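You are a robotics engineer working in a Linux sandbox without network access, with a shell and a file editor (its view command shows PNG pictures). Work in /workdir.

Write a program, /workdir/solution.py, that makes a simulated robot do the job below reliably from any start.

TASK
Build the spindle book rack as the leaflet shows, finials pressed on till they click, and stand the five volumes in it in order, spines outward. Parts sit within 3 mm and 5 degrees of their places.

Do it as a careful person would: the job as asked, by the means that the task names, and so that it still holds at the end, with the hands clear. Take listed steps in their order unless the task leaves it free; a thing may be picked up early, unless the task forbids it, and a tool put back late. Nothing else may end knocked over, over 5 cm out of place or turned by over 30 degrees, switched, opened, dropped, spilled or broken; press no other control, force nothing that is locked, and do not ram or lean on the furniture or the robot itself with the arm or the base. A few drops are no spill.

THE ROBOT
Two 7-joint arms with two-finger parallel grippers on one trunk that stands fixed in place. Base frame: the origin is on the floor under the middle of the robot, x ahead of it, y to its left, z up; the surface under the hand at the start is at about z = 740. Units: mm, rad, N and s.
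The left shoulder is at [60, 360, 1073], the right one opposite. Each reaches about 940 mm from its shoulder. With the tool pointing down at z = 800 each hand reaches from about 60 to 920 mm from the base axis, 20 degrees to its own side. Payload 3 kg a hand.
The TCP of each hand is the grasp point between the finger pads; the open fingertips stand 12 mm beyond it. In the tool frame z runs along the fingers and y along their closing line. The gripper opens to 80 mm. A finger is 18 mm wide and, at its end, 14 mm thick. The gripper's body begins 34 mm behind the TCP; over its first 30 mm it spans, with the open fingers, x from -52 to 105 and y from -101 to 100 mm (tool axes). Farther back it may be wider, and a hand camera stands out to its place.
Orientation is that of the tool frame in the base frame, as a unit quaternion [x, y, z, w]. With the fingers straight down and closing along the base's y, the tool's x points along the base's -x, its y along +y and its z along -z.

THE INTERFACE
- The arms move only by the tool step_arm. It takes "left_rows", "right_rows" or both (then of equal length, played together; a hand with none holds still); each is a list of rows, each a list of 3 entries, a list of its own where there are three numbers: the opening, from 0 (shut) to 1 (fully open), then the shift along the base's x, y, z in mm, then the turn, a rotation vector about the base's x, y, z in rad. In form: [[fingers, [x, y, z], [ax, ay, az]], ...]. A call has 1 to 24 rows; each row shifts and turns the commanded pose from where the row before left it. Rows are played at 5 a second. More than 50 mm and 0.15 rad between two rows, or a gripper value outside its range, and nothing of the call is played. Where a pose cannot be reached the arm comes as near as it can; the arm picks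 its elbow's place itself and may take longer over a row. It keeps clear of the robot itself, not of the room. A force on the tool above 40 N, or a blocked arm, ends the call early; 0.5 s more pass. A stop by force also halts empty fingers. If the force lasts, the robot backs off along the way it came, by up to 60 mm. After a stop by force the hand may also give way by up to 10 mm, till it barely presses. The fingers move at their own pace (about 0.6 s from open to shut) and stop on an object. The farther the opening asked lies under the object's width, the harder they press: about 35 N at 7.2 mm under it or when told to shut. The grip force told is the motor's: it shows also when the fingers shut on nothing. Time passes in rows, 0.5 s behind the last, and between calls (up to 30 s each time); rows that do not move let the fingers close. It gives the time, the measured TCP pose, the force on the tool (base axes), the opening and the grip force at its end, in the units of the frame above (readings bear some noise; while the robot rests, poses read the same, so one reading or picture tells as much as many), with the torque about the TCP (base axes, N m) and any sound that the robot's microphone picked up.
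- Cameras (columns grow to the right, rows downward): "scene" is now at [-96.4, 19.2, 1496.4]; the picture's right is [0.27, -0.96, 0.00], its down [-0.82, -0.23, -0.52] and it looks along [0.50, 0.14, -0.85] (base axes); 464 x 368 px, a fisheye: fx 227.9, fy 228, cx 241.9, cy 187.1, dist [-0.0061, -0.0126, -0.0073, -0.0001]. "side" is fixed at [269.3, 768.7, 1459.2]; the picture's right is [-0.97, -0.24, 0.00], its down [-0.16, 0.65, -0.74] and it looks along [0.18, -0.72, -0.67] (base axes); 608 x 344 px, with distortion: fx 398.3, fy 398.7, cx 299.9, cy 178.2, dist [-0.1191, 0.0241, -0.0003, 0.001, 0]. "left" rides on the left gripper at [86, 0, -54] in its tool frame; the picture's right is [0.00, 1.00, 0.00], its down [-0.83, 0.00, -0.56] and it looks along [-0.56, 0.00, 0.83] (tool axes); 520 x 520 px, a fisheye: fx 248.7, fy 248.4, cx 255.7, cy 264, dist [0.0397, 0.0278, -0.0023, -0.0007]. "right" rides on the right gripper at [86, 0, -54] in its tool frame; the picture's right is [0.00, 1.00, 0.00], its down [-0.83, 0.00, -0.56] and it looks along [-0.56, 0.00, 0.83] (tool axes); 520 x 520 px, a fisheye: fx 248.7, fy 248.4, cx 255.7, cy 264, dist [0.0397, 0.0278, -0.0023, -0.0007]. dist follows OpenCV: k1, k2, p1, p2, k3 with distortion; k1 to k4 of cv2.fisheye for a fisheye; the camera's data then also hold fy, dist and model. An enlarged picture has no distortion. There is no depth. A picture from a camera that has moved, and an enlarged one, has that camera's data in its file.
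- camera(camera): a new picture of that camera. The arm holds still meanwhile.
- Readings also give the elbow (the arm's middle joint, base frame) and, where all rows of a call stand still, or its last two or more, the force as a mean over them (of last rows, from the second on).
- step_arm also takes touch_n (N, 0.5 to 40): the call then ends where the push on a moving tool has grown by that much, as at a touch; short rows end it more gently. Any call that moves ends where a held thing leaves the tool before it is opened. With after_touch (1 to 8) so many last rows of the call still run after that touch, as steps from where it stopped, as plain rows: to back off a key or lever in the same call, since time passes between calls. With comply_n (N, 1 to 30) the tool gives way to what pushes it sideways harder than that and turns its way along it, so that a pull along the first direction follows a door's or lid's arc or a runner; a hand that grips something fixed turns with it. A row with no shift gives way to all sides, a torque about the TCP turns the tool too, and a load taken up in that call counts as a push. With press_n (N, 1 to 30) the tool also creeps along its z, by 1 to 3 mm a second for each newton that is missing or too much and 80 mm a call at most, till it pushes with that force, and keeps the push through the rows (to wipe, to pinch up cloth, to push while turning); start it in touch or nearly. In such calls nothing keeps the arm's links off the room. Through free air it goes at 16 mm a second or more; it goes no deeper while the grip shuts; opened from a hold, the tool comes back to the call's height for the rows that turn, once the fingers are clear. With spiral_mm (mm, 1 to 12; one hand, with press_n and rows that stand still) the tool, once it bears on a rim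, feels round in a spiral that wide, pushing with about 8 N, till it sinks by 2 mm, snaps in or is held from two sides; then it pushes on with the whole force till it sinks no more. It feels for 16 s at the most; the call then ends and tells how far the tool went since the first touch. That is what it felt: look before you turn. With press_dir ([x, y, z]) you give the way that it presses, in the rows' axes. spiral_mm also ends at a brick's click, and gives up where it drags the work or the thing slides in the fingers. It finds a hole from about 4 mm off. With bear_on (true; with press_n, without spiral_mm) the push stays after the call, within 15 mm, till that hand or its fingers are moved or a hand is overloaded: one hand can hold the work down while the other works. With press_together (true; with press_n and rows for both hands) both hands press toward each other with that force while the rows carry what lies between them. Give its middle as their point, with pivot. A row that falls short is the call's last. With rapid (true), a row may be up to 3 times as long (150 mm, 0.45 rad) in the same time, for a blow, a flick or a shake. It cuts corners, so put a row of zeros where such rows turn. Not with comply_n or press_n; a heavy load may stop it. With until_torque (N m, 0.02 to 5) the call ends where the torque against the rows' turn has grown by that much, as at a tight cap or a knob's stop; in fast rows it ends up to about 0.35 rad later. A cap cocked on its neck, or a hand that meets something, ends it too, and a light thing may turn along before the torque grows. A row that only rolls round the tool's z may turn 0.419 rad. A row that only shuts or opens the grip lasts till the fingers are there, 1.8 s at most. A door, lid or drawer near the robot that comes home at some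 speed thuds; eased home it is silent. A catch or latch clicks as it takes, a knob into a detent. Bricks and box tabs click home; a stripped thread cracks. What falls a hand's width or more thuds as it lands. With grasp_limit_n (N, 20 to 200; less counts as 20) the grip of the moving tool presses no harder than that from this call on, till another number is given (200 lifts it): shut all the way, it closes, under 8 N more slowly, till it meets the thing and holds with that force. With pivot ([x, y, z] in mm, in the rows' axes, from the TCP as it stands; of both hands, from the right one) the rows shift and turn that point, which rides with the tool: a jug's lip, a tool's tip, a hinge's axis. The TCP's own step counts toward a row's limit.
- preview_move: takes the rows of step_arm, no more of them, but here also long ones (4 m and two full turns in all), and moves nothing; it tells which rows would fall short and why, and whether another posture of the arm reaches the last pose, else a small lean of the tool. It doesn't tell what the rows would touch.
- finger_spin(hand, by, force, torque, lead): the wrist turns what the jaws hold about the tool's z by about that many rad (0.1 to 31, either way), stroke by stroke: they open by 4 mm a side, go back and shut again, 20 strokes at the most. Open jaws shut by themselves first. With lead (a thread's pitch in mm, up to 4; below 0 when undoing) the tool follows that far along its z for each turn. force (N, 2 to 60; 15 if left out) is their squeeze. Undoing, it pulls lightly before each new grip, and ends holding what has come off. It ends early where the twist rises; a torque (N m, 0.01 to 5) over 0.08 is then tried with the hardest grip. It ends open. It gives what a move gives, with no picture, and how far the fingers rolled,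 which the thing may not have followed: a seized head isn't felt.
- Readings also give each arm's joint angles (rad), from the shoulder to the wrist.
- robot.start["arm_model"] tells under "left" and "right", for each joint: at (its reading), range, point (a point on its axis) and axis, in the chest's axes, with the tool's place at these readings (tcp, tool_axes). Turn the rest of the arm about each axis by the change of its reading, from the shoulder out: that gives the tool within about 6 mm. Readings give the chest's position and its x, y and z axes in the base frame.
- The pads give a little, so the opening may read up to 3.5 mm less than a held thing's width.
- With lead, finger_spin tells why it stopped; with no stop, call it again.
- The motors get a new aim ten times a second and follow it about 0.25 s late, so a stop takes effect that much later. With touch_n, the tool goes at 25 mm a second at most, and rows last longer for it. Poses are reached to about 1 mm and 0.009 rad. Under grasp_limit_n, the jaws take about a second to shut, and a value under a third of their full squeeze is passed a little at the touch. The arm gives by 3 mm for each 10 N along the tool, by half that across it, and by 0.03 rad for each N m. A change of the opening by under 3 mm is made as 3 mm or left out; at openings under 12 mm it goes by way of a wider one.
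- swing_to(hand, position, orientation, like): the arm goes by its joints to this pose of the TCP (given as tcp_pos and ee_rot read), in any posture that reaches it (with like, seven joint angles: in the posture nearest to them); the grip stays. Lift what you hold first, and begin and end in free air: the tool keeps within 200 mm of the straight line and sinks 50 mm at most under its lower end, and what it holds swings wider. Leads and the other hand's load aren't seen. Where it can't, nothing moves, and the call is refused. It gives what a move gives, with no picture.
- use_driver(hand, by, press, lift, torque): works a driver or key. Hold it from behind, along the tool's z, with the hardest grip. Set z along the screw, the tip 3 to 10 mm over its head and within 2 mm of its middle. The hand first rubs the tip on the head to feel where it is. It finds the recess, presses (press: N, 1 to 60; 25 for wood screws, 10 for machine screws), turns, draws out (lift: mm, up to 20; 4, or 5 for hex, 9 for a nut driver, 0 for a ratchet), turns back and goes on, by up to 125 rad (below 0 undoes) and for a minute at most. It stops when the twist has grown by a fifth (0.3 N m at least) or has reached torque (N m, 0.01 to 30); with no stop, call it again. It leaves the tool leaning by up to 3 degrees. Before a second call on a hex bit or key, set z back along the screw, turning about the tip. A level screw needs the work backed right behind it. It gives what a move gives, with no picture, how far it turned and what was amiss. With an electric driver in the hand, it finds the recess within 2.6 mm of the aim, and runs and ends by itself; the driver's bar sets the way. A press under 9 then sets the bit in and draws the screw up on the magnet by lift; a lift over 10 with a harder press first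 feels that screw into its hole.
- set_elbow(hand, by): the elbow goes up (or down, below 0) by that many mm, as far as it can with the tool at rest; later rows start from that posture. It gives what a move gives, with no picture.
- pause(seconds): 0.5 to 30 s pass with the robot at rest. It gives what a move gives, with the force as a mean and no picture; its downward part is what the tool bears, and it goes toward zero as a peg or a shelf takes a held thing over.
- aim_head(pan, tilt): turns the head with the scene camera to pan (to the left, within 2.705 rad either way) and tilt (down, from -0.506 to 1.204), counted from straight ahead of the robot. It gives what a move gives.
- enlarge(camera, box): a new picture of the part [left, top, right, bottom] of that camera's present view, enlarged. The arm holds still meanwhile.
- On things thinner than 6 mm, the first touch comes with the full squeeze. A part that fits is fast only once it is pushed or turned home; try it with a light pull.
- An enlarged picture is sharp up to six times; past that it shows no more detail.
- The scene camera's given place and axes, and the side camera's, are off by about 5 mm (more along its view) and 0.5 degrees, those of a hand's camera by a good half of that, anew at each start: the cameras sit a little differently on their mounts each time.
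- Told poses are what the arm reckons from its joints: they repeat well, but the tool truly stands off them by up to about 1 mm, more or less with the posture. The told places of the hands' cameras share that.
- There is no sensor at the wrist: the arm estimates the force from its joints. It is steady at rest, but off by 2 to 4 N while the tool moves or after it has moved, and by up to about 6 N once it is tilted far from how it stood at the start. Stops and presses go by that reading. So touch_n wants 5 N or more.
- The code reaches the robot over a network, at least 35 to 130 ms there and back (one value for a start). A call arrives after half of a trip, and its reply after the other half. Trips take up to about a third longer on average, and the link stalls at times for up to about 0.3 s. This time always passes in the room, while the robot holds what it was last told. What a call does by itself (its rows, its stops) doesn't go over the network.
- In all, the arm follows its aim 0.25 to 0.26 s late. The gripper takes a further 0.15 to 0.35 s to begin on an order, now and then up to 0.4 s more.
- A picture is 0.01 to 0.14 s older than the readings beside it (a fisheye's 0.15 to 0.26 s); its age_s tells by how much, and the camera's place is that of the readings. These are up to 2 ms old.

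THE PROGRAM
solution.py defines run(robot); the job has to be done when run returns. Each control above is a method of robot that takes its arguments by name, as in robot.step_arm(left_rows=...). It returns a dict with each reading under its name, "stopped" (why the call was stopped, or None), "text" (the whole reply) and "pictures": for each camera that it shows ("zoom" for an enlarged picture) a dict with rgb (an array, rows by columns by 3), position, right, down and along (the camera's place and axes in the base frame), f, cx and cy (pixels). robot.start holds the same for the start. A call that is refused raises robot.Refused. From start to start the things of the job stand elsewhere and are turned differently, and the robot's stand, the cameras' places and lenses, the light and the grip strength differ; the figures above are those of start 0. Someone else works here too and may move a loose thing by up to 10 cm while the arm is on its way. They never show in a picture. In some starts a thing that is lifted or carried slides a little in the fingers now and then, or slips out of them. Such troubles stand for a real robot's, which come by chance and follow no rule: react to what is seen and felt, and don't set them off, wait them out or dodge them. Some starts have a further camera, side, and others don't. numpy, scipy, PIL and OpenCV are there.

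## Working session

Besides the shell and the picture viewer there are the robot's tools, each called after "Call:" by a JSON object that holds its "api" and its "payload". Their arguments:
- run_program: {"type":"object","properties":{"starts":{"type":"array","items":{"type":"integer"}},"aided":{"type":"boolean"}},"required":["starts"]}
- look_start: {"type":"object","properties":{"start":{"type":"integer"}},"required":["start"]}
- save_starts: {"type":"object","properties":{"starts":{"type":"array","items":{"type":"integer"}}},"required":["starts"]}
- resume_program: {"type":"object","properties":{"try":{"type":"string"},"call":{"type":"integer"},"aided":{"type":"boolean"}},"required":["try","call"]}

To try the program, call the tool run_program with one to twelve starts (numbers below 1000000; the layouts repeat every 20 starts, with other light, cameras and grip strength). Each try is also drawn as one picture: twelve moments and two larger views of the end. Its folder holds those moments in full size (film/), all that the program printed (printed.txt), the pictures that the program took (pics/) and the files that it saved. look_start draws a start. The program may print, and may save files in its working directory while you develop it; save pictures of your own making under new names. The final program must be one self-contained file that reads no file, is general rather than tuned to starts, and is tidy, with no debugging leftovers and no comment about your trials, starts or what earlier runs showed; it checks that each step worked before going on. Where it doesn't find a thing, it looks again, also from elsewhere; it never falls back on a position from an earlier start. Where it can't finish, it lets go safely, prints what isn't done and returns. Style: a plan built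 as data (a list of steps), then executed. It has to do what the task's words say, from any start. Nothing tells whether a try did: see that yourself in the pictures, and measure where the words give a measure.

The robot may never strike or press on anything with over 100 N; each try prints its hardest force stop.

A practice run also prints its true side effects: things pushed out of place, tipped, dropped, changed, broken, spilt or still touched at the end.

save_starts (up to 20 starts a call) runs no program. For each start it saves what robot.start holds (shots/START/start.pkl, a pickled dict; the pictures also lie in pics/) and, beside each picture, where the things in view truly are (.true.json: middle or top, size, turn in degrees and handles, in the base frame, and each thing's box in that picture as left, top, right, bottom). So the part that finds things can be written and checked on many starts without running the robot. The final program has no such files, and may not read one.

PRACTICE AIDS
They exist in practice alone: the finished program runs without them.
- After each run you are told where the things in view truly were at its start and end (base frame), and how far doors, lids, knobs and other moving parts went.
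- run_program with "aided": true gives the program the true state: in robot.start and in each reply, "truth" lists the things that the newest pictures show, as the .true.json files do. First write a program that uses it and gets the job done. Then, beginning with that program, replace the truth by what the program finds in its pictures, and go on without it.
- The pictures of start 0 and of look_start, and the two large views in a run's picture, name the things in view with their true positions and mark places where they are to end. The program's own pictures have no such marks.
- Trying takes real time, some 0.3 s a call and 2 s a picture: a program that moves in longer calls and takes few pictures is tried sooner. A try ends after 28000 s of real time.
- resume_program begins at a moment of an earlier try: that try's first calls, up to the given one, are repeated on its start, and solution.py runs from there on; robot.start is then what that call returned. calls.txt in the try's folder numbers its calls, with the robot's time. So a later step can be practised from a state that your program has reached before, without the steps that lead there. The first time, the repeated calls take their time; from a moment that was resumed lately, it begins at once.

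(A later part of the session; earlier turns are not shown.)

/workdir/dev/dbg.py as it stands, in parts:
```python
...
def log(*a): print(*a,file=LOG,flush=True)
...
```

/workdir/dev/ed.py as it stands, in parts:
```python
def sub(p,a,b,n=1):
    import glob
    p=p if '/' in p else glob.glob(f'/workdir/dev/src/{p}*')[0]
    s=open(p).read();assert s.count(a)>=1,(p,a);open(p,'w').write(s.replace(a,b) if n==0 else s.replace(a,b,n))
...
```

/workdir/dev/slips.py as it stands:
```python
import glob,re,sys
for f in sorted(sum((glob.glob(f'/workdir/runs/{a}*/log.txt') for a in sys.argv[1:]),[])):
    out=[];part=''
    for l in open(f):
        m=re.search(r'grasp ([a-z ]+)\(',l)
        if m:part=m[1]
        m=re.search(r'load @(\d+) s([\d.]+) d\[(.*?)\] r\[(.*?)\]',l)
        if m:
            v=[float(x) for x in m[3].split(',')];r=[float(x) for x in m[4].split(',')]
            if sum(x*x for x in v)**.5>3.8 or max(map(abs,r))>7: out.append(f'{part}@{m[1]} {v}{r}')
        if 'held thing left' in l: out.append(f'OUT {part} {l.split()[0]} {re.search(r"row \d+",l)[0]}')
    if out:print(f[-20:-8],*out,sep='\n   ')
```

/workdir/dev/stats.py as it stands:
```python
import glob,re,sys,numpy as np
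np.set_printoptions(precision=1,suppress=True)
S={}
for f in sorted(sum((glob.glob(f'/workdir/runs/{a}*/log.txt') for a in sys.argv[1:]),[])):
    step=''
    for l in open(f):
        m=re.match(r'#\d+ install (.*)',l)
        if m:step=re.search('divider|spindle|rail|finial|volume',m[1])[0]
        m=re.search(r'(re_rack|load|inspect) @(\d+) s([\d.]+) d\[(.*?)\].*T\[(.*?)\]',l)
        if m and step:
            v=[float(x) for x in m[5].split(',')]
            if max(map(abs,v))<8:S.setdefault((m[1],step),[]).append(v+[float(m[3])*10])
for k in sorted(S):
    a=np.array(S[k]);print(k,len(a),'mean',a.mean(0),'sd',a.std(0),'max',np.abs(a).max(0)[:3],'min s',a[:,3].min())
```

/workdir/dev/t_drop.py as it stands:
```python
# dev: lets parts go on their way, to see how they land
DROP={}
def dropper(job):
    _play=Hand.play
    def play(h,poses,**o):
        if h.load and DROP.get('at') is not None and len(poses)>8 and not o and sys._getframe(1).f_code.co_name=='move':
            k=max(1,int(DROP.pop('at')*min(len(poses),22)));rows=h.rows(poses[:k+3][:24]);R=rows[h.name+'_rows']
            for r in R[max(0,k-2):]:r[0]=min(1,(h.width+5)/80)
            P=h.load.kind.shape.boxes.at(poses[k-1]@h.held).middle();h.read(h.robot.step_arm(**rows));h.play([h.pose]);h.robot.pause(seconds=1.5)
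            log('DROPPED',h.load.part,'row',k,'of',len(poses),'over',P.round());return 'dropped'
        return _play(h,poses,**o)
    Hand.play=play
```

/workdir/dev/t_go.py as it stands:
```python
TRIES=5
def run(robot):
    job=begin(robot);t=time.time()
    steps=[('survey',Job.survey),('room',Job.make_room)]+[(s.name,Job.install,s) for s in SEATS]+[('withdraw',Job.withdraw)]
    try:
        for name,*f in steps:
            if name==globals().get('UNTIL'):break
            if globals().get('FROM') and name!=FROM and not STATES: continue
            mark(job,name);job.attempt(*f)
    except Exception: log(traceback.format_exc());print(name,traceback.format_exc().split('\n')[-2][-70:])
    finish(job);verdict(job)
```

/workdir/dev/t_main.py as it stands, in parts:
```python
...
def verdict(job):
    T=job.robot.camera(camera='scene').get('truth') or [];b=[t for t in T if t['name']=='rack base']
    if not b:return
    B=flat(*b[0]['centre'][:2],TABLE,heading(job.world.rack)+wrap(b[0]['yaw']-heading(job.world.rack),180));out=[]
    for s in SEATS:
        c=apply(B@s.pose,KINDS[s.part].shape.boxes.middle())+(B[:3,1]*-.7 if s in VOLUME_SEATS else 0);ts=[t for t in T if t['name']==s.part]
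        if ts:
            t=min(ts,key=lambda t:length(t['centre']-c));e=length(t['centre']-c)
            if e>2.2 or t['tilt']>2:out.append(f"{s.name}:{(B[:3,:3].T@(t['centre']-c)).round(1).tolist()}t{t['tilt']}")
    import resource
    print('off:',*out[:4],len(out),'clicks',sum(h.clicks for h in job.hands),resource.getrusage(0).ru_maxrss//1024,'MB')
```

Call:
{"api": "run_program", "payload": {"starts": [100,103,105,107,110,113,114,119], "aided": true}}

```text
start 100: the program ran to its end; ended at 777 s after 569 calls; force stops 0; side effects: none; picture: runs/043_start100/film.png
truly, at the start (base frame, mm): rack base middle [518.0, 125.0, 757.0], turned -90.0 degrees; spindle middle [580.0, -64.0, 796.0], turned 1.0 degrees; spindle middle [581.0, -114.0, 796.0], turned 1.0 degrees; spindle middle [581.0, -164.0, 796.0], turned 1.0 degrees; spindle middle [582.0, -214.0, 796.0], turned 1.0 degrees; long rail middle [361.0, 132.0, 747.0], turned -78.0 degrees; short rail middle [299.0, 255.0, 747.0], turned 1.0 degrees; short rail middle [337.0, -110.0, 747.0], turned 163.0 degrees; divider middle [478.0, -110.0, 784.0], turned -90.0 degrees; divider middle [478.0, -158.0, 784.0], turned -90.0 degrees; divider middle [478.0, -206.0, 784.0], turned -90.0 degrees; divider middle [478.0, -254.0, 784.0], turned -90.0 degrees; red volume middle [553.0, 432.0, 817.0], turned -95.0 degrees; blue volume middle [409.0, 346.0, 817.0], turned -95.0 degrees; yellow volume middle [547.0, 366.0, 817.0], turned -95.0 degrees; green volume middle [541.0, 300.0, 817.0], turned -95.0 degrees
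truly, at the end (base frame, mm): rack base middle [497.0, 125.0, 757.0], turned -90.0 degrees; spindle middle [579.0, -64.0, 796.0], turned 13.0 degrees; spindle middle [581.0, -114.0, 796.0], turned 1.0 degrees; spindle middle [299.0, 100.0, 749.0], turned -156.0 degrees; spindle middle [553.0, 23.0, 808.0], turned 30.0 degrees; long rail middle [531.0, -370.0, 747.0], turned -150.0 degrees; short rail middle [299.0, 255.0, 747.0], turned 1.0 degrees; short rail middle [337.0, -110.0, 747.0], turned 163.0 degrees; divider middle [489.0, 184.0, 796.0], turned -90.0 degrees; divider middle [477.0, -157.0, 784.0], turned -91.0 degrees; divider middle [489.0, 105.0, 796.0], turned -90.0 degrees; divider middle [484.0, -117.0, 794.0], turned -90.0 degrees; red volume middle [552.0, 433.0, 817.0], turned -95.0 degrees; blue volume middle [489.0, 165.0, 845.0], turned -90.0 degrees; yellow volume middle [488.0, 125.0, 845.0], turned -90.0 degrees; green volume middle [541.0, 300.0, 817.0], turned -95.0 degrees

start 103: the program ran to its end; ended at 565 s after 400 calls; force stops 0; side effects: none; picture: runs/043_start103/film.png
truly, at the start (base frame, mm): rack base middle [562.0, 72.0, 757.0], turned -93.0 degrees; spindle middle [635.0, -91.0, 796.0], turned 0.0 degrees; spindle middle [635.0, -141.0, 796.0], turned 0.0 degrees; spindle middle [636.0, -191.0, 796.0], turned 0.0 degrees; spindle middle [636.0, -241.0, 796.0], turned 0.0 degrees; long rail middle [385.0, 73.0, 747.0], turned 89.0 degrees; short rail middle [357.0, -124.0, 747.0], turned 149.0 degrees; short rail middle [391.0, -313.0, 747.0], turned -140.0 degrees; divider middle [522.0, -107.0, 784.0], turned -89.0 degrees; divider middle [522.0, -155.0, 784.0], turned -89.0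 degrees; divider middle [523.0, -203.0, 784.0], turned -89.0 degrees; divider middle [523.0, -251.0, 784.0], turned -89.0 degrees; red volume middle [606.0, 397.0, 817.0], turned -95.0 degrees; blue volume middle [461.0, 312.0, 817.0], turned -95.0 degrees; yellow volume middle [600.0, 332.0, 817.0], turned -95.0 degrees; green volume middle [594.0, 266.0, 817.0], turned -95.0 degrees
truly, at the end (base frame, mm): rack base middle [503.0, 91.0, 757.0], turned -92.0 degrees; spindle middle [635.0, -91.0, 796.0], turned 0.0 degrees; spindle middle [635.0, -141.0, 796.0], turned 0.0 degrees; spindle middle [624.0, -194.0, 771.0], turned -73.0 degrees; spindle middle [586.0, 233.0, 749.0], turned 85.0 degrees; long rail middle [500.0, -460.0, 747.0], turned -15.0 degrees; short rail middle [357.0, -124.0, 747.0], turned 149.0 degrees; short rail middle [391.0, -313.0, 747.0], turned -140.0 degrees; divider middle [496.0, 152.0, 796.0], turned -92.0 degrees; divider middle [523.0, -155.0, 784.0], turned -89.0 degrees; divider middle [523.0, -203.0, 784.0], turned -90.0 degrees; divider middle [496.0, 109.0, 796.0], turned -92.0 degrees; red volume middle [536.0, 166.0, 843.0], turned -97.0 degrees; blue volume middle [496.0, 122.0, 846.0], turned -92.0 degrees; yellow volume middle [596.0, 286.0, 797.0], turned -97.0 degrees; green volume middle [589.0, 226.0, 807.0], turned -97.0 degrees

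start 105: the program ran to its end; ended at 628 s after 453 calls; force stops 0; side effects: none; picture: runs/043_start105/film.png
truly, at the start (base frame, mm): rack base middle [717.0, 52.0, 757.0], turned -90.0 degrees; spindle middle [795.0, -110.0, 796.0], turned 0.0 degrees; spindle middle [795.0, -160.0, 796.0], turned 0.0 degrees; spindle middle [795.0, -210.0, 796.0], turned 0.0 degrees; spindle middle [795.0, -260.0, 796.0], turned 0.0 degrees; long rail middle [591.0, 9.0, 747.0], turned -91.0 degrees; short rail middle [486.0, 97.0, 747.0], turned -4.0 degrees; short rail middle [526.0, -152.0, 747.0], turned 93.0 degrees; divider middle [684.0, -135.0, 784.0], turned -91.0 degrees; divider middle [684.0, -183.0, 784.0], turned -91.0 degrees; divider middle [683.0, -231.0, 784.0], turned -91.0 degrees; divider middle [682.0, -279.0, 784.0], turned -91.0 degrees; red volume middle [763.0, 381.0, 817.0], turned -90.0 degrees; blue volume middle [627.0, 282.0, 817.0], turned -90.0 degrees; yellow volume middle [763.0, 315.0, 817.0], turned -90.0 degrees; green volume middle [763.0, 249.0, 817.0], turned -90.0 degrees
truly, at the end (base frame, mm): rack base middle [696.0, 52.0, 757.0], turned -90.0 degrees; spindle middle [630.0, -45.0, 822.0], turned 17.0 degrees; spindle middle [795.0, -160.0, 796.0], turned 0.0 degrees; spindle middle [752.0, -49.0, 808.0], turned 15.0 degrees; spindle middle [751.0, 154.0, 808.0], turned 46.0 degrees; long rail middle [590.0, -490.0, 747.0], turned 165.0 degrees; short rail middle [486.0, 97.0, 747.0], turned -4.0 degrees; short rail middle [526.0, -152.0, 747.0], turned 93.0 degrees; divider middle [688.0, -7.0, 796.0], turned -90.0 degrees; divider middle [688.0, 33.0, 796.0], turned -90.0 degrees; divider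 middle [684.0, -231.0, 784.0], turned -91.0 degrees; divider middle [649.0, -79.0, 778.0], turned -91.0 degrees; red volume middle [687.0, 132.0, 845.0], turned -89.0 degrees; blue volume middle [626.0, 282.0, 817.0], turned -90.0 degrees; yellow volume middle [764.0, 315.0, 817.0], turned -90.0 degrees; green volume middle [763.0, 249.0, 817.0], turned -90.0 degrees

start 107: the program ran to its end; ended at 687 s after 478 calls; force stops 2, the hardest at 44 N; side effects: none; picture: runs/043_start107/film.png
truly, at the start (base frame, mm): rack base middle [516.0, 64.0, 757.0], turned -91.0 degrees; spindle middle [592.0, -97.0, 796.0], turned 0.0 degrees; spindle middle [593.0, -147.0, 796.0], turned 0.0 degrees; spindle middle [593.0, -197.0, 796.0], turned 0.0 degrees; spindle middle [593.0, -247.0, 796.0], turned 0.0 degrees; long rail middle [376.0, 34.0, 747.0], turned -89.0 degrees; short rail middle [330.0, 152.0, 747.0], turned 0.0 degrees; short rail middle [551.0, -326.0, 747.0], turned -81.0 degrees; divider middle [480.0, -101.0, 784.0], turned -90.0 degrees; divider middle [480.0, -149.0, 784.0], turned -90.0 degrees; divider middle [480.0, -197.0, 784.0], turned -90.0 degrees; divider middle [480.0, -245.0, 784.0], turned -90.0 degrees; red volume middle [549.0, 393.0, 817.0], turned -92.0 degrees; blue volume middle [410.0, 298.0, 817.0], turned -92.0 degrees; yellow volume middle [547.0, 327.0, 817.0], turned -92.0 degrees; green volume middle [545.0, 261.0, 817.0], turned -92.0 degrees
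truly, at the end (base frame, mm): rack base middle [494.0, 64.0, 757.0], turned -91.0 degrees; spindle middle [592.0, -97.0, 796.0], turned 1.0 degrees; spindle middle [619.0, -144.0, 795.0], turned -6.0 degrees; spindle middle [547.0, -140.0, 749.0], turned -6.0 degrees; spindle middle [552.0, 165.0, 808.0], turned 45.0 degrees; long rail middle [532.0, -399.0, 747.0], turned 180.0 degrees; short rail middle [330.0, 152.0, 747.0], turned 0.0 degrees; short rail middle [551.0, -326.0, 747.0], turned -81.0 degrees; divider middle [487.0, 145.0, 780.0], turned -33.0 degrees; divider middle [486.0, 53.0, 780.0], turned 39.0 degrees; divider middle [471.0, 45.0, 792.0], turned -141.0 degrees; divider middle [484.0, -42.0, 780.0], turned 108.0 degrees; red volume middle [488.0, 144.0, 857.0], turned -91.0 degrees; blue volume middle [409.0, 297.0, 817.0], turned -91.0 degrees; yellow volume middle [546.0, 328.0, 817.0], turned -92.0 degrees; green volume middle [545.0, 261.0, 817.0], turned -92.0 degrees

start 110: the program ran to its end; ended at 525 s after 406 calls; force stops 2, the hardest at 40 N; side effects: rack volume5 on the floor; picture: runs/043_start110/film.png
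truly, at the start (base frame, mm): rack base middle [675.0, 58.0, 757.0], turned -94.0 degrees; spindle middle [795.0, -110.0, 796.0], turned 0.0 degrees; spindle middle [795.0, -160.0, 796.0], turned 0.0 degrees; spindle middle [795.0, -210.0, 796.0], turned 0.0 degrees; spindle middle [795.0, -260.0, 796.0], turned 0.0 degrees; long rail middle [477.0, 43.0, 747.0], turned -99.0 degrees; short rail middle [546.0, 137.0, 747.0], turned 12.0 degrees; short rail middle [554.0, -26.0, 747.0], turned 5.0 degrees; divider middle [685.0, -113.0, 784.0], turned -90.0 degrees; divider middle [685.0, -161.0, 784.0], turned -90.0 degrees; divider middle [685.0, -209.0, 784.0], turned -90.0 degrees; divider middle [685.0, -257.0, 784.0], turned -90.0 degrees; red volume middle [763.0, 381.0, 817.0], turned -90.0 degrees; blue volume middle [627.0, 282.0, 817.0], turned -90.0 degrees; yellow volume middle [763.0, 315.0, 817.0], turned -90.0 degrees; green volume middle [763.0, 249.0, 817.0], turned -90.0 degrees
truly, at the end (base frame, mm): rack base middle [675.0, 58.0, 757.0], turned -94.0 degrees; spindle middle [796.0, -110.0, 796.0], turned -11.0 degrees; spindle middle [627.0, 163.0, 808.0], turned 26.0 degrees; spindle middle [796.0, -210.0, 796.0], turned -1.0 degrees; spindle middle [739.0, 155.0, 808.0], turned 30.0 degrees; long rail middle [477.0, 43.0, 747.0], turned -99.0 degrees; short rail middle [546.0, 137.0, 747.0], turned 12.0 degrees; short rail middle [554.0, -26.0, 747.0], turned 5.0 degrees; divider middle [685.0, -104.0, 784.0], turned -90.0 degrees; divider middle [685.0, -161.0, 784.0], turned -90.0 degrees; divider middle [681.0, -118.0, 793.0], turned -91.0 degrees; divider middle [672.0, 117.0, 796.0], turned -94.0 degrees; red volume middle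 [673.0, 137.0, 845.0], turned -93.0 degrees; blue volume middle [664.0, 11.0, 786.0], turned 110.0 degrees; yellow volume middle [635.0, 256.0, 770.0], turned 173.0 degrees; green volume middle [713.0, 271.0, 787.0], turned 175.0 degrees
<run_path>.Trouble: the left hand was stopped on its way

start 113: the program ran to its end; ended at 588 s after 418 calls; force stops 0; side effects: none; picture: runs/043_start113/film.png
truly, at the start (base frame, mm): rack base middle [577.0, 110.0, 757.0], turned -90.0 degrees; spindle middle [637.0, -81.0, 796.0], turned -4.0 degrees; spindle middle [634.0, -131.0, 796.0], turned -4.0 degrees; spindle middle [630.0, -181.0, 796.0], turned -4.0 degrees; spindle middle [627.0, -231.0, 796.0], turned -4.0 degrees; long rail middle [308.0, 47.0, 747.0], turned -90.0 degrees; short rail middle [435.0, 163.0, 747.0], turned -7.0 degrees; short rail middle [414.0, 28.0, 747.0], turned -116.0 degrees; divider middle [524.0, -73.0, 784.0], turned -90.0 degrees; divider middle [524.0, -121.0, 784.0], turned -90.0 degrees; divider middle [524.0, -169.0, 784.0], turned -90.0 degrees; divider middle [524.0, -217.0, 784.0], turned -90.0 degrees; red volume middle [613.0, 431.0, 817.0], turned -90.0 degrees; blue volume middle [477.0, 332.0, 817.0], turned -90.0 degrees; yellow volume middle [613.0, 365.0, 817.0], turned -90.0 degrees; green volume middle [613.0, 299.0, 817.0], turned -90.0 degrees
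truly, at the end (base frame, mm): rack base middle [549.0, 110.0, 757.0], turned -90.0 degrees; spindle middle [605.0, 205.0, 809.0], turned -43.0 degrees; spindle middle [634.0, -131.0, 796.0], turned -4.0 degrees; spindle middle [630.0, -181.0, 796.0], turned 1.0 degrees; spindle middle [627.0, -231.0, 796.0], turned -3.0 degrees; long rail middle [308.0, 47.0, 747.0], turned -90.0 degrees; short rail middle [531.0, -400.0, 747.0], turned -90.0 degrees; short rail middle [380.0, 49.0, 747.0], turned -180.0 degrees; divider middle [540.0, 169.0, 796.0], turned -90.0 degrees; divider middle [539.0, 14.0, 780.0], turned 125.0 degrees; divider middle [538.0, 106.0, 780.0], turned -35.0 degrees; divider middle [524.0, -217.0, 784.0], turned -89.0 degrees; red volume middle [562.0, 39.0, 798.0], turned 154.0 degrees; blue volume middle [476.0, 332.0, 817.0], turned -90.0 degrees; yellow volume middle [613.0, 365.0, 817.0], turned -90.0 degrees; green volume middle [613.0, 258.0, 807.0], turned -91.0 degrees

start 114: the program ran to its end; ended at 566 s after 427 calls; force stops 0; side effects: none; picture: runs/043_start114/film.png
truly, at the start (base frame, mm): rack base middle [573.0, 81.0, 757.0], turned -96.0 degrees; spindle middle [637.0, -129.0, 796.0], turned 2.0 degrees; spindle middle [639.0, -179.0, 796.0], turned 2.0 degrees; spindle middle [640.0, -229.0, 796.0], turned 2.0 degrees; spindle middle [641.0, -279.0, 796.0], turned 2.0 degrees; long rail middle [323.0, 95.0, 747.0], turned -94.0 degrees; short rail middle [401.0, 148.0, 747.0], turned -8.0 degrees; short rail middle [384.0, -250.0, 747.0], turned 73.0 degrees; divider middle [539.0, -121.0, 784.0], turned -91.0 degrees; divider middle [538.0, -169.0, 784.0], turned -91.0 degrees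; divider middle [537.0, -217.0, 784.0], turned -91.0 degrees; divider middle [536.0, -265.0, 784.0], turned -91.0 degrees; red volume middle [601.0, 401.0, 817.0], turned -90.0 degrees; blue volume middle [465.0, 302.0, 817.0], turned -90.0 degrees; yellow volume middle [601.0, 335.0, 817.0], turned -90.0 degrees; green volume middle [600.0, 269.0, 817.0], turned -90.0 degrees
truly, at the end (base frame, mm): rack base middle [553.0, 83.0, 757.0], turned -96.0 degrees; spindle middle [518.0, -54.0, 771.0], turned -8.0 degrees; spindle middle [612.0, 49.0, 783.0], turned -40.0 degrees; spindle middle [599.0, -24.0, 808.0], turned 25.0 degrees; spindle middle [619.0, 179.0, 808.0], turned 51.0 degrees; long rail middle [323.0, 95.0, 747.0], turned -94.0 degrees; short rail middle [401.0, 148.0, 747.0], turned -8.0 degrees; short rail middle [384.0, -250.0, 747.0], turned 73.0 degrees; divider middle [538.0, -122.0, 784.0], turned -91.0 degrees; divider middle [544.0, 64.0, 796.0], turned -96.0 degrees; divider middle [547.0, 103.0, 796.0], turned -96.0 degrees; divider middle [535.0, -265.0, 784.0], turned -91.0 degrees; red volume middle [560.0, 180.0, 786.0], turned -25.0 degrees; blue volume middle [549.0, 123.0, 869.0], turned -96.0 degrees; yellow volume middle [601.0, 334.0, 817.0], turned -90.0 degrees; green volume middle [600.0, 269.0, 817.0], turned -90.0 degrees

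start 119: the program ran to its end; ended at 683 s after 482 calls; force stops 0; side effects: none; picture: runs/043_start119/film.png
truly, at the start (base frame, mm): rack base middle [507.0, 35.0, 757.0], turned -91.0 degrees; spindle middle [595.0, -160.0, 796.0], turned 0.0 degrees; spindle middle [595.0, -210.0, 796.0], turned 0.0 degrees; spindle middle [595.0, -260.0, 796.0], turned 0.0 degrees; spindle middle [595.0, -310.0, 796.0], turned 0.0 degrees; long rail middle [391.0, 30.0, 747.0], turned -87.0 degrees; short rail middle [342.0, 86.0, 747.0], turned -6.0 degrees; short rail middle [302.0, -255.0, 747.0], turned -149.0 degrees; divider middle [454.0, -146.0, 784.0], turned -74.0 degrees; divider middle [467.0, -193.0, 784.0], turned -74.0 degrees; divider middle [480.0, -239.0, 784.0], turned -74.0 degrees; divider middle [493.0, -285.0, 784.0], turned -74.0 degrees; red volume middle [563.0, 331.0, 817.0], turned -90.0 degrees; blue volume middle [427.0, 232.0, 817.0], turned -90.0 degrees; yellow volume middle [563.0, 265.0, 817.0], turned -90.0 degrees; green volume middle [563.0, 199.0, 817.0], turned -90.0 degrees
truly, at the end (base frame, mm): rack base middle [495.0, 35.0, 757.0], turned -90.0 degrees; spindle middle [553.0, 131.0, 809.0], turned -78.0 degrees; spindle middle [595.0, -210.0, 796.0], turned 5.0 degrees; spindle middle [595.0, -260.0, 796.0], turned 0.0 degrees; spindle middle [547.0, -124.0, 753.0], turned -38.0 degrees; long rail middle [530.0, -431.0, 747.0], turned 165.0 degrees; short rail middle [342.0, 86.0, 747.0], turned -6.0 degrees; short rail middle [302.0, -255.0, 747.0], turned -149.0 degrees; divider middle [470.0, -137.0, 762.0], turned -68.0 degrees; divider middle [487.0, 55.0, 796.0], turned -90.0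 degrees; divider middle [481.0, -238.0, 784.0], turned -74.0 degrees; divider middle [487.0, 15.0, 796.0], turned -90.0 degrees; red volume middle [564.0, 331.0, 817.0], turned -90.0 degrees; blue volume middle [487.0, 76.0, 845.0], turned -91.0 degrees; yellow volume middle [487.0, 34.0, 845.0], turned -90.0 degrees; green volume middle [544.0, 210.0, 792.0], turned 77.0 degrees
```

```bash
cd /workdir/dev; for d in ../runs/043*; do echo == $(basename $d); grep -E "DROPPED|LANDED|skip" $d/log.txt | sed 's/DROPPED/D/; s/LANDED/   ->/' | cut -c1-110; done
```

```text
== 043_start100
D divider row 7 of 18 over [ 476. -158.  933.]
D divider row 12 of 19 over [482. -94. 933.]
   -> divider [241. -12.  54.] tilt 0 [756.0, 832.0] [484.0, -117.0, 794.0] -90.0
D spindle row 7 of 18 over [579. -63. 943.]
D spindle row 17 of 21 over [462. 160. 943.]
   -> spindle [-40. -28.  73.] tilt 25 [764.0, 861.0] [467.0, 163.0, 813.0] 24.0
D red volume row 4 of 18 over [554. 432. 938.]
== 043_start103
D divider row 7 of 17 over [ 522. -204.  933.]
D divider row 2 of 15 over [ 521. -155.  859.]
D spindle row 21 of 22 over [561. 191. 943.]
   -> spindle [-125.   62.   41.] tilt 38 [736.0, 825.0] [568.0, 214.0, 781.0] 21.0
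D spindle row 8 of 15 over [ 621. -161.  943.]
   -> spindle [281. 132.  31.] tilt 90 [758.0, 784.0] [624.0, -194.0, 771.0] -73.0
D red volume row 16 of 19 over [ 511.  198. 1011.]
   -> spindle [-145.   80.    9.] tilt 90 [737.0, 761.0] [586.0, 233.0, 749.0] 85.0
   -> red volume [-109.   34.  105.] tilt 0 [774.0, 916.0] [539.0, 199.0, 845.0] -92.0
D yellow volume row 7 of 19 over [ 602.  332. 1011.]
   -> red volume [-76.  31. 103.] tilt 26 [774.0, 912.0] [536.0, 166.0, 843.0] -97.0
   -> blue volume [-31.  -7. 106.] tilt 10 [774.0, 918.0] [496.0, 122.0, 846.0] -92.0
   -> yellow volume [-198.   88.   57.] tilt 54 [746.0, 849.0] [596.0, 286.0, 797.0] -97.0
   -> green volume [-137.   82.   67.] tilt 42 [746.0, 868.0] [589.0, 226.0, 807.0] -97.0
== 043_start105
D divider row 14 of 21 over [685. -52. 933.]
   -> divider [131. -46.  39.] tilt 0 [740.0, 816.0] [649.0, -79.0, 778.0] -91.0
D divider row 3 of 18 over [ 684. -232.  884.]
D spindle row 2 of 19 over [ 795. -160.  870.]
D spindle row 13 of 14 over [640. -51. 943.]
   -> spindle [ 96. -66.  81.] tilt 0 [774.0, 870.0] [630.0, -45.0, 822.0] 17.0
D blue volume row 5 of 17 over [626. 282. 963.]
D yellow volume row 6 of 19 over [763. 315. 987.]
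== 043_start107
D divider row 14 of 16 over [486. 123. 933.]
   -> divider [-33.  -6.  72.] tilt 0 [774.0, 850.0] [488.0, 98.0, 812.0] -91.0
skip the right hand was stopped on its way
D divider row 14 of 16 over [485.  43. 933.]
   -> divider [-82.  -8.  40.] tilt 90 [774.0, 786.0] [487.0, 145.0, 780.0] 78.0
   -> divider [ 18. -22.  52.] tilt 90 [786.0, 798.0] [471.0, 45.0, 792.0] -140.0
skip the right hand was stopped on its way
D spindle row 12 of 14 over [549. -40. 943.]
   -> spindle [202.  55.   9.] tilt 90 [736.0, 761.0] [547.0, -140.0, 749.0] -6.0
skip the spindle is not where it was
D spindle row 5 of 14 over [592. -99. 943.]
D blue volume row 10 of 17 over [ 423.  265. 1011.]
D yellow volume row 9 of 19 over [ 548.  327. 1011.]
== 043_start110
D divider row 10 of 18 over [ 679. -113.  933.]
   -> divider [191.  21.  54.] tilt 0 [756.0, 832.0] [680.0, -134.0, 794.0] -92.0
   -> divider [161.  23.  44.] tilt 16 [746.0, 822.0] [685.0, -104.0, 784.0] -90.0
   -> divider [176.  20.  53.] tilt 23 [756.0, 831.0] [681.0, -119.0, 793.0] -91.0
skip the divider is not where it was
D spindle row 5 of 15 over [ 794. -209.  943.]
D spindle row 3 of 15 over [ 793. -110.  894.]
D yellow volume row 15 of 19 over [ 691.  123. 1011.]
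   -> yellow volume [-194.  -51.   29.] tilt 90 [758.0, 782.0] [638.0, 255.0, 770.0] 82.0
D green volume row 15 of 19 over [ 689.   76. 1011.]
== 043_start113
D divider row 1 of 19 over [ 522. -218.  834.]
D divider row 15 of 17 over [539.  90. 933.]
   -> divider [49. -8. 72.] tilt 0 [774.0, 850.0] [539.0, 61.0, 812.0] -90.0
skip the right hand was stopped on its way
D spindle row 8 of 16 over [ 622. -197.  943.]
D red volume row 15 of 19 over [ 559.  250. 1011.]
   -> spindle [-95.  56.  69.] tilt 8 [760.0, 858.0] [605.0, 206.0, 809.0] -43.0
   -> red volume [72. 14. 58.] tilt 90 [786.0, 810.0] [562.0, 39.0, 798.0] 154.0
   -> green volume [-148.   64.   68.] tilt 41 [746.0, 869.0] [613.0, 259.0, 808.0] -91.0
D blue volume row 3 of 15 over [477. 332. 916.]
== 043_start114
D divider row 7 of 21 over [ 535. -266.  933.]
D divider row 7 of 14 over [ 537. -122.  933.]
   -> divider [195.   5.  44.] tilt 16 [746.0, 822.0] [538.0, -112.0, 784.0] -91.0
D spindle row 14 of 21 over [561.  35. 943.]
   -> spindle [27. 62. 43.] tilt 90 [772.0, 794.0] [612.0, 49.0, 783.0] -40.0
D spindle row 12 of 15 over [512. -33. 943.]
   -> spindle [139. -22.  31.] tilt 56 [735.0, 806.0] [518.0, -54.0, 771.0] -8.0
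   -> divider [204.   5.  44.] tilt 0 [746.0, 822.0] [538.0, -122.0, 784.0] -91.0
D red volume row 13 of 19 over [ 577.  281. 1011.]
   -> red volume [-98.  -2.  46.] tilt 90 [774.0, 798.0] [560.0, 180.0, 786.0] -100.0
D yellow volume row 6 of 19 over [601. 335. 987.]
== 043_start119
D divider row 10 of 16 over [468. -44. 933.]
   -> divider [172. -23.  22.] tilt 90 [756.0, 768.0] [470.0, -137.0, 762.0] -39.0
D divider row 6 of 16 over [ 479. -240.  933.]
D spindle row 11 of 17 over [ 573. -188.  943.]
   -> spindle [159.  53.  12.] tilt 83 [735.0, 772.0] [547.0, -123.0, 753.0] -40.0
D spindle row 8 of 22 over [ 583. -230.  943.]
D red volume row 2 of 18 over [563. 331. 891.]
D green volume row 14 of 18 over [ 509.   54. 1011.]
   -> green volume [-176.   49.   51.] tilt 112 [748.0, 836.0] [544.0, 210.0, 792.0] 77.0
```

```bash
cd /workdir/dev; python3 - <<'E'
from ed import *
sub('/workdir/dev/t_main.py',"            if e>2.2 or","            log('FINAL',s.name,(B[:3,:3].T@(t['centre']-c)).round(1).tolist(),t['tilt'])\n            if e>2.8 or")
sub('/workdir/dev/t_go.py','TRIES=5','TRIES=7')
E
./build.sh dev/dbg.py dev/t_main.py dev/t_go.py; du -sh ../runs
```

```text
2164 solution.py
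2.9G	../runs
```

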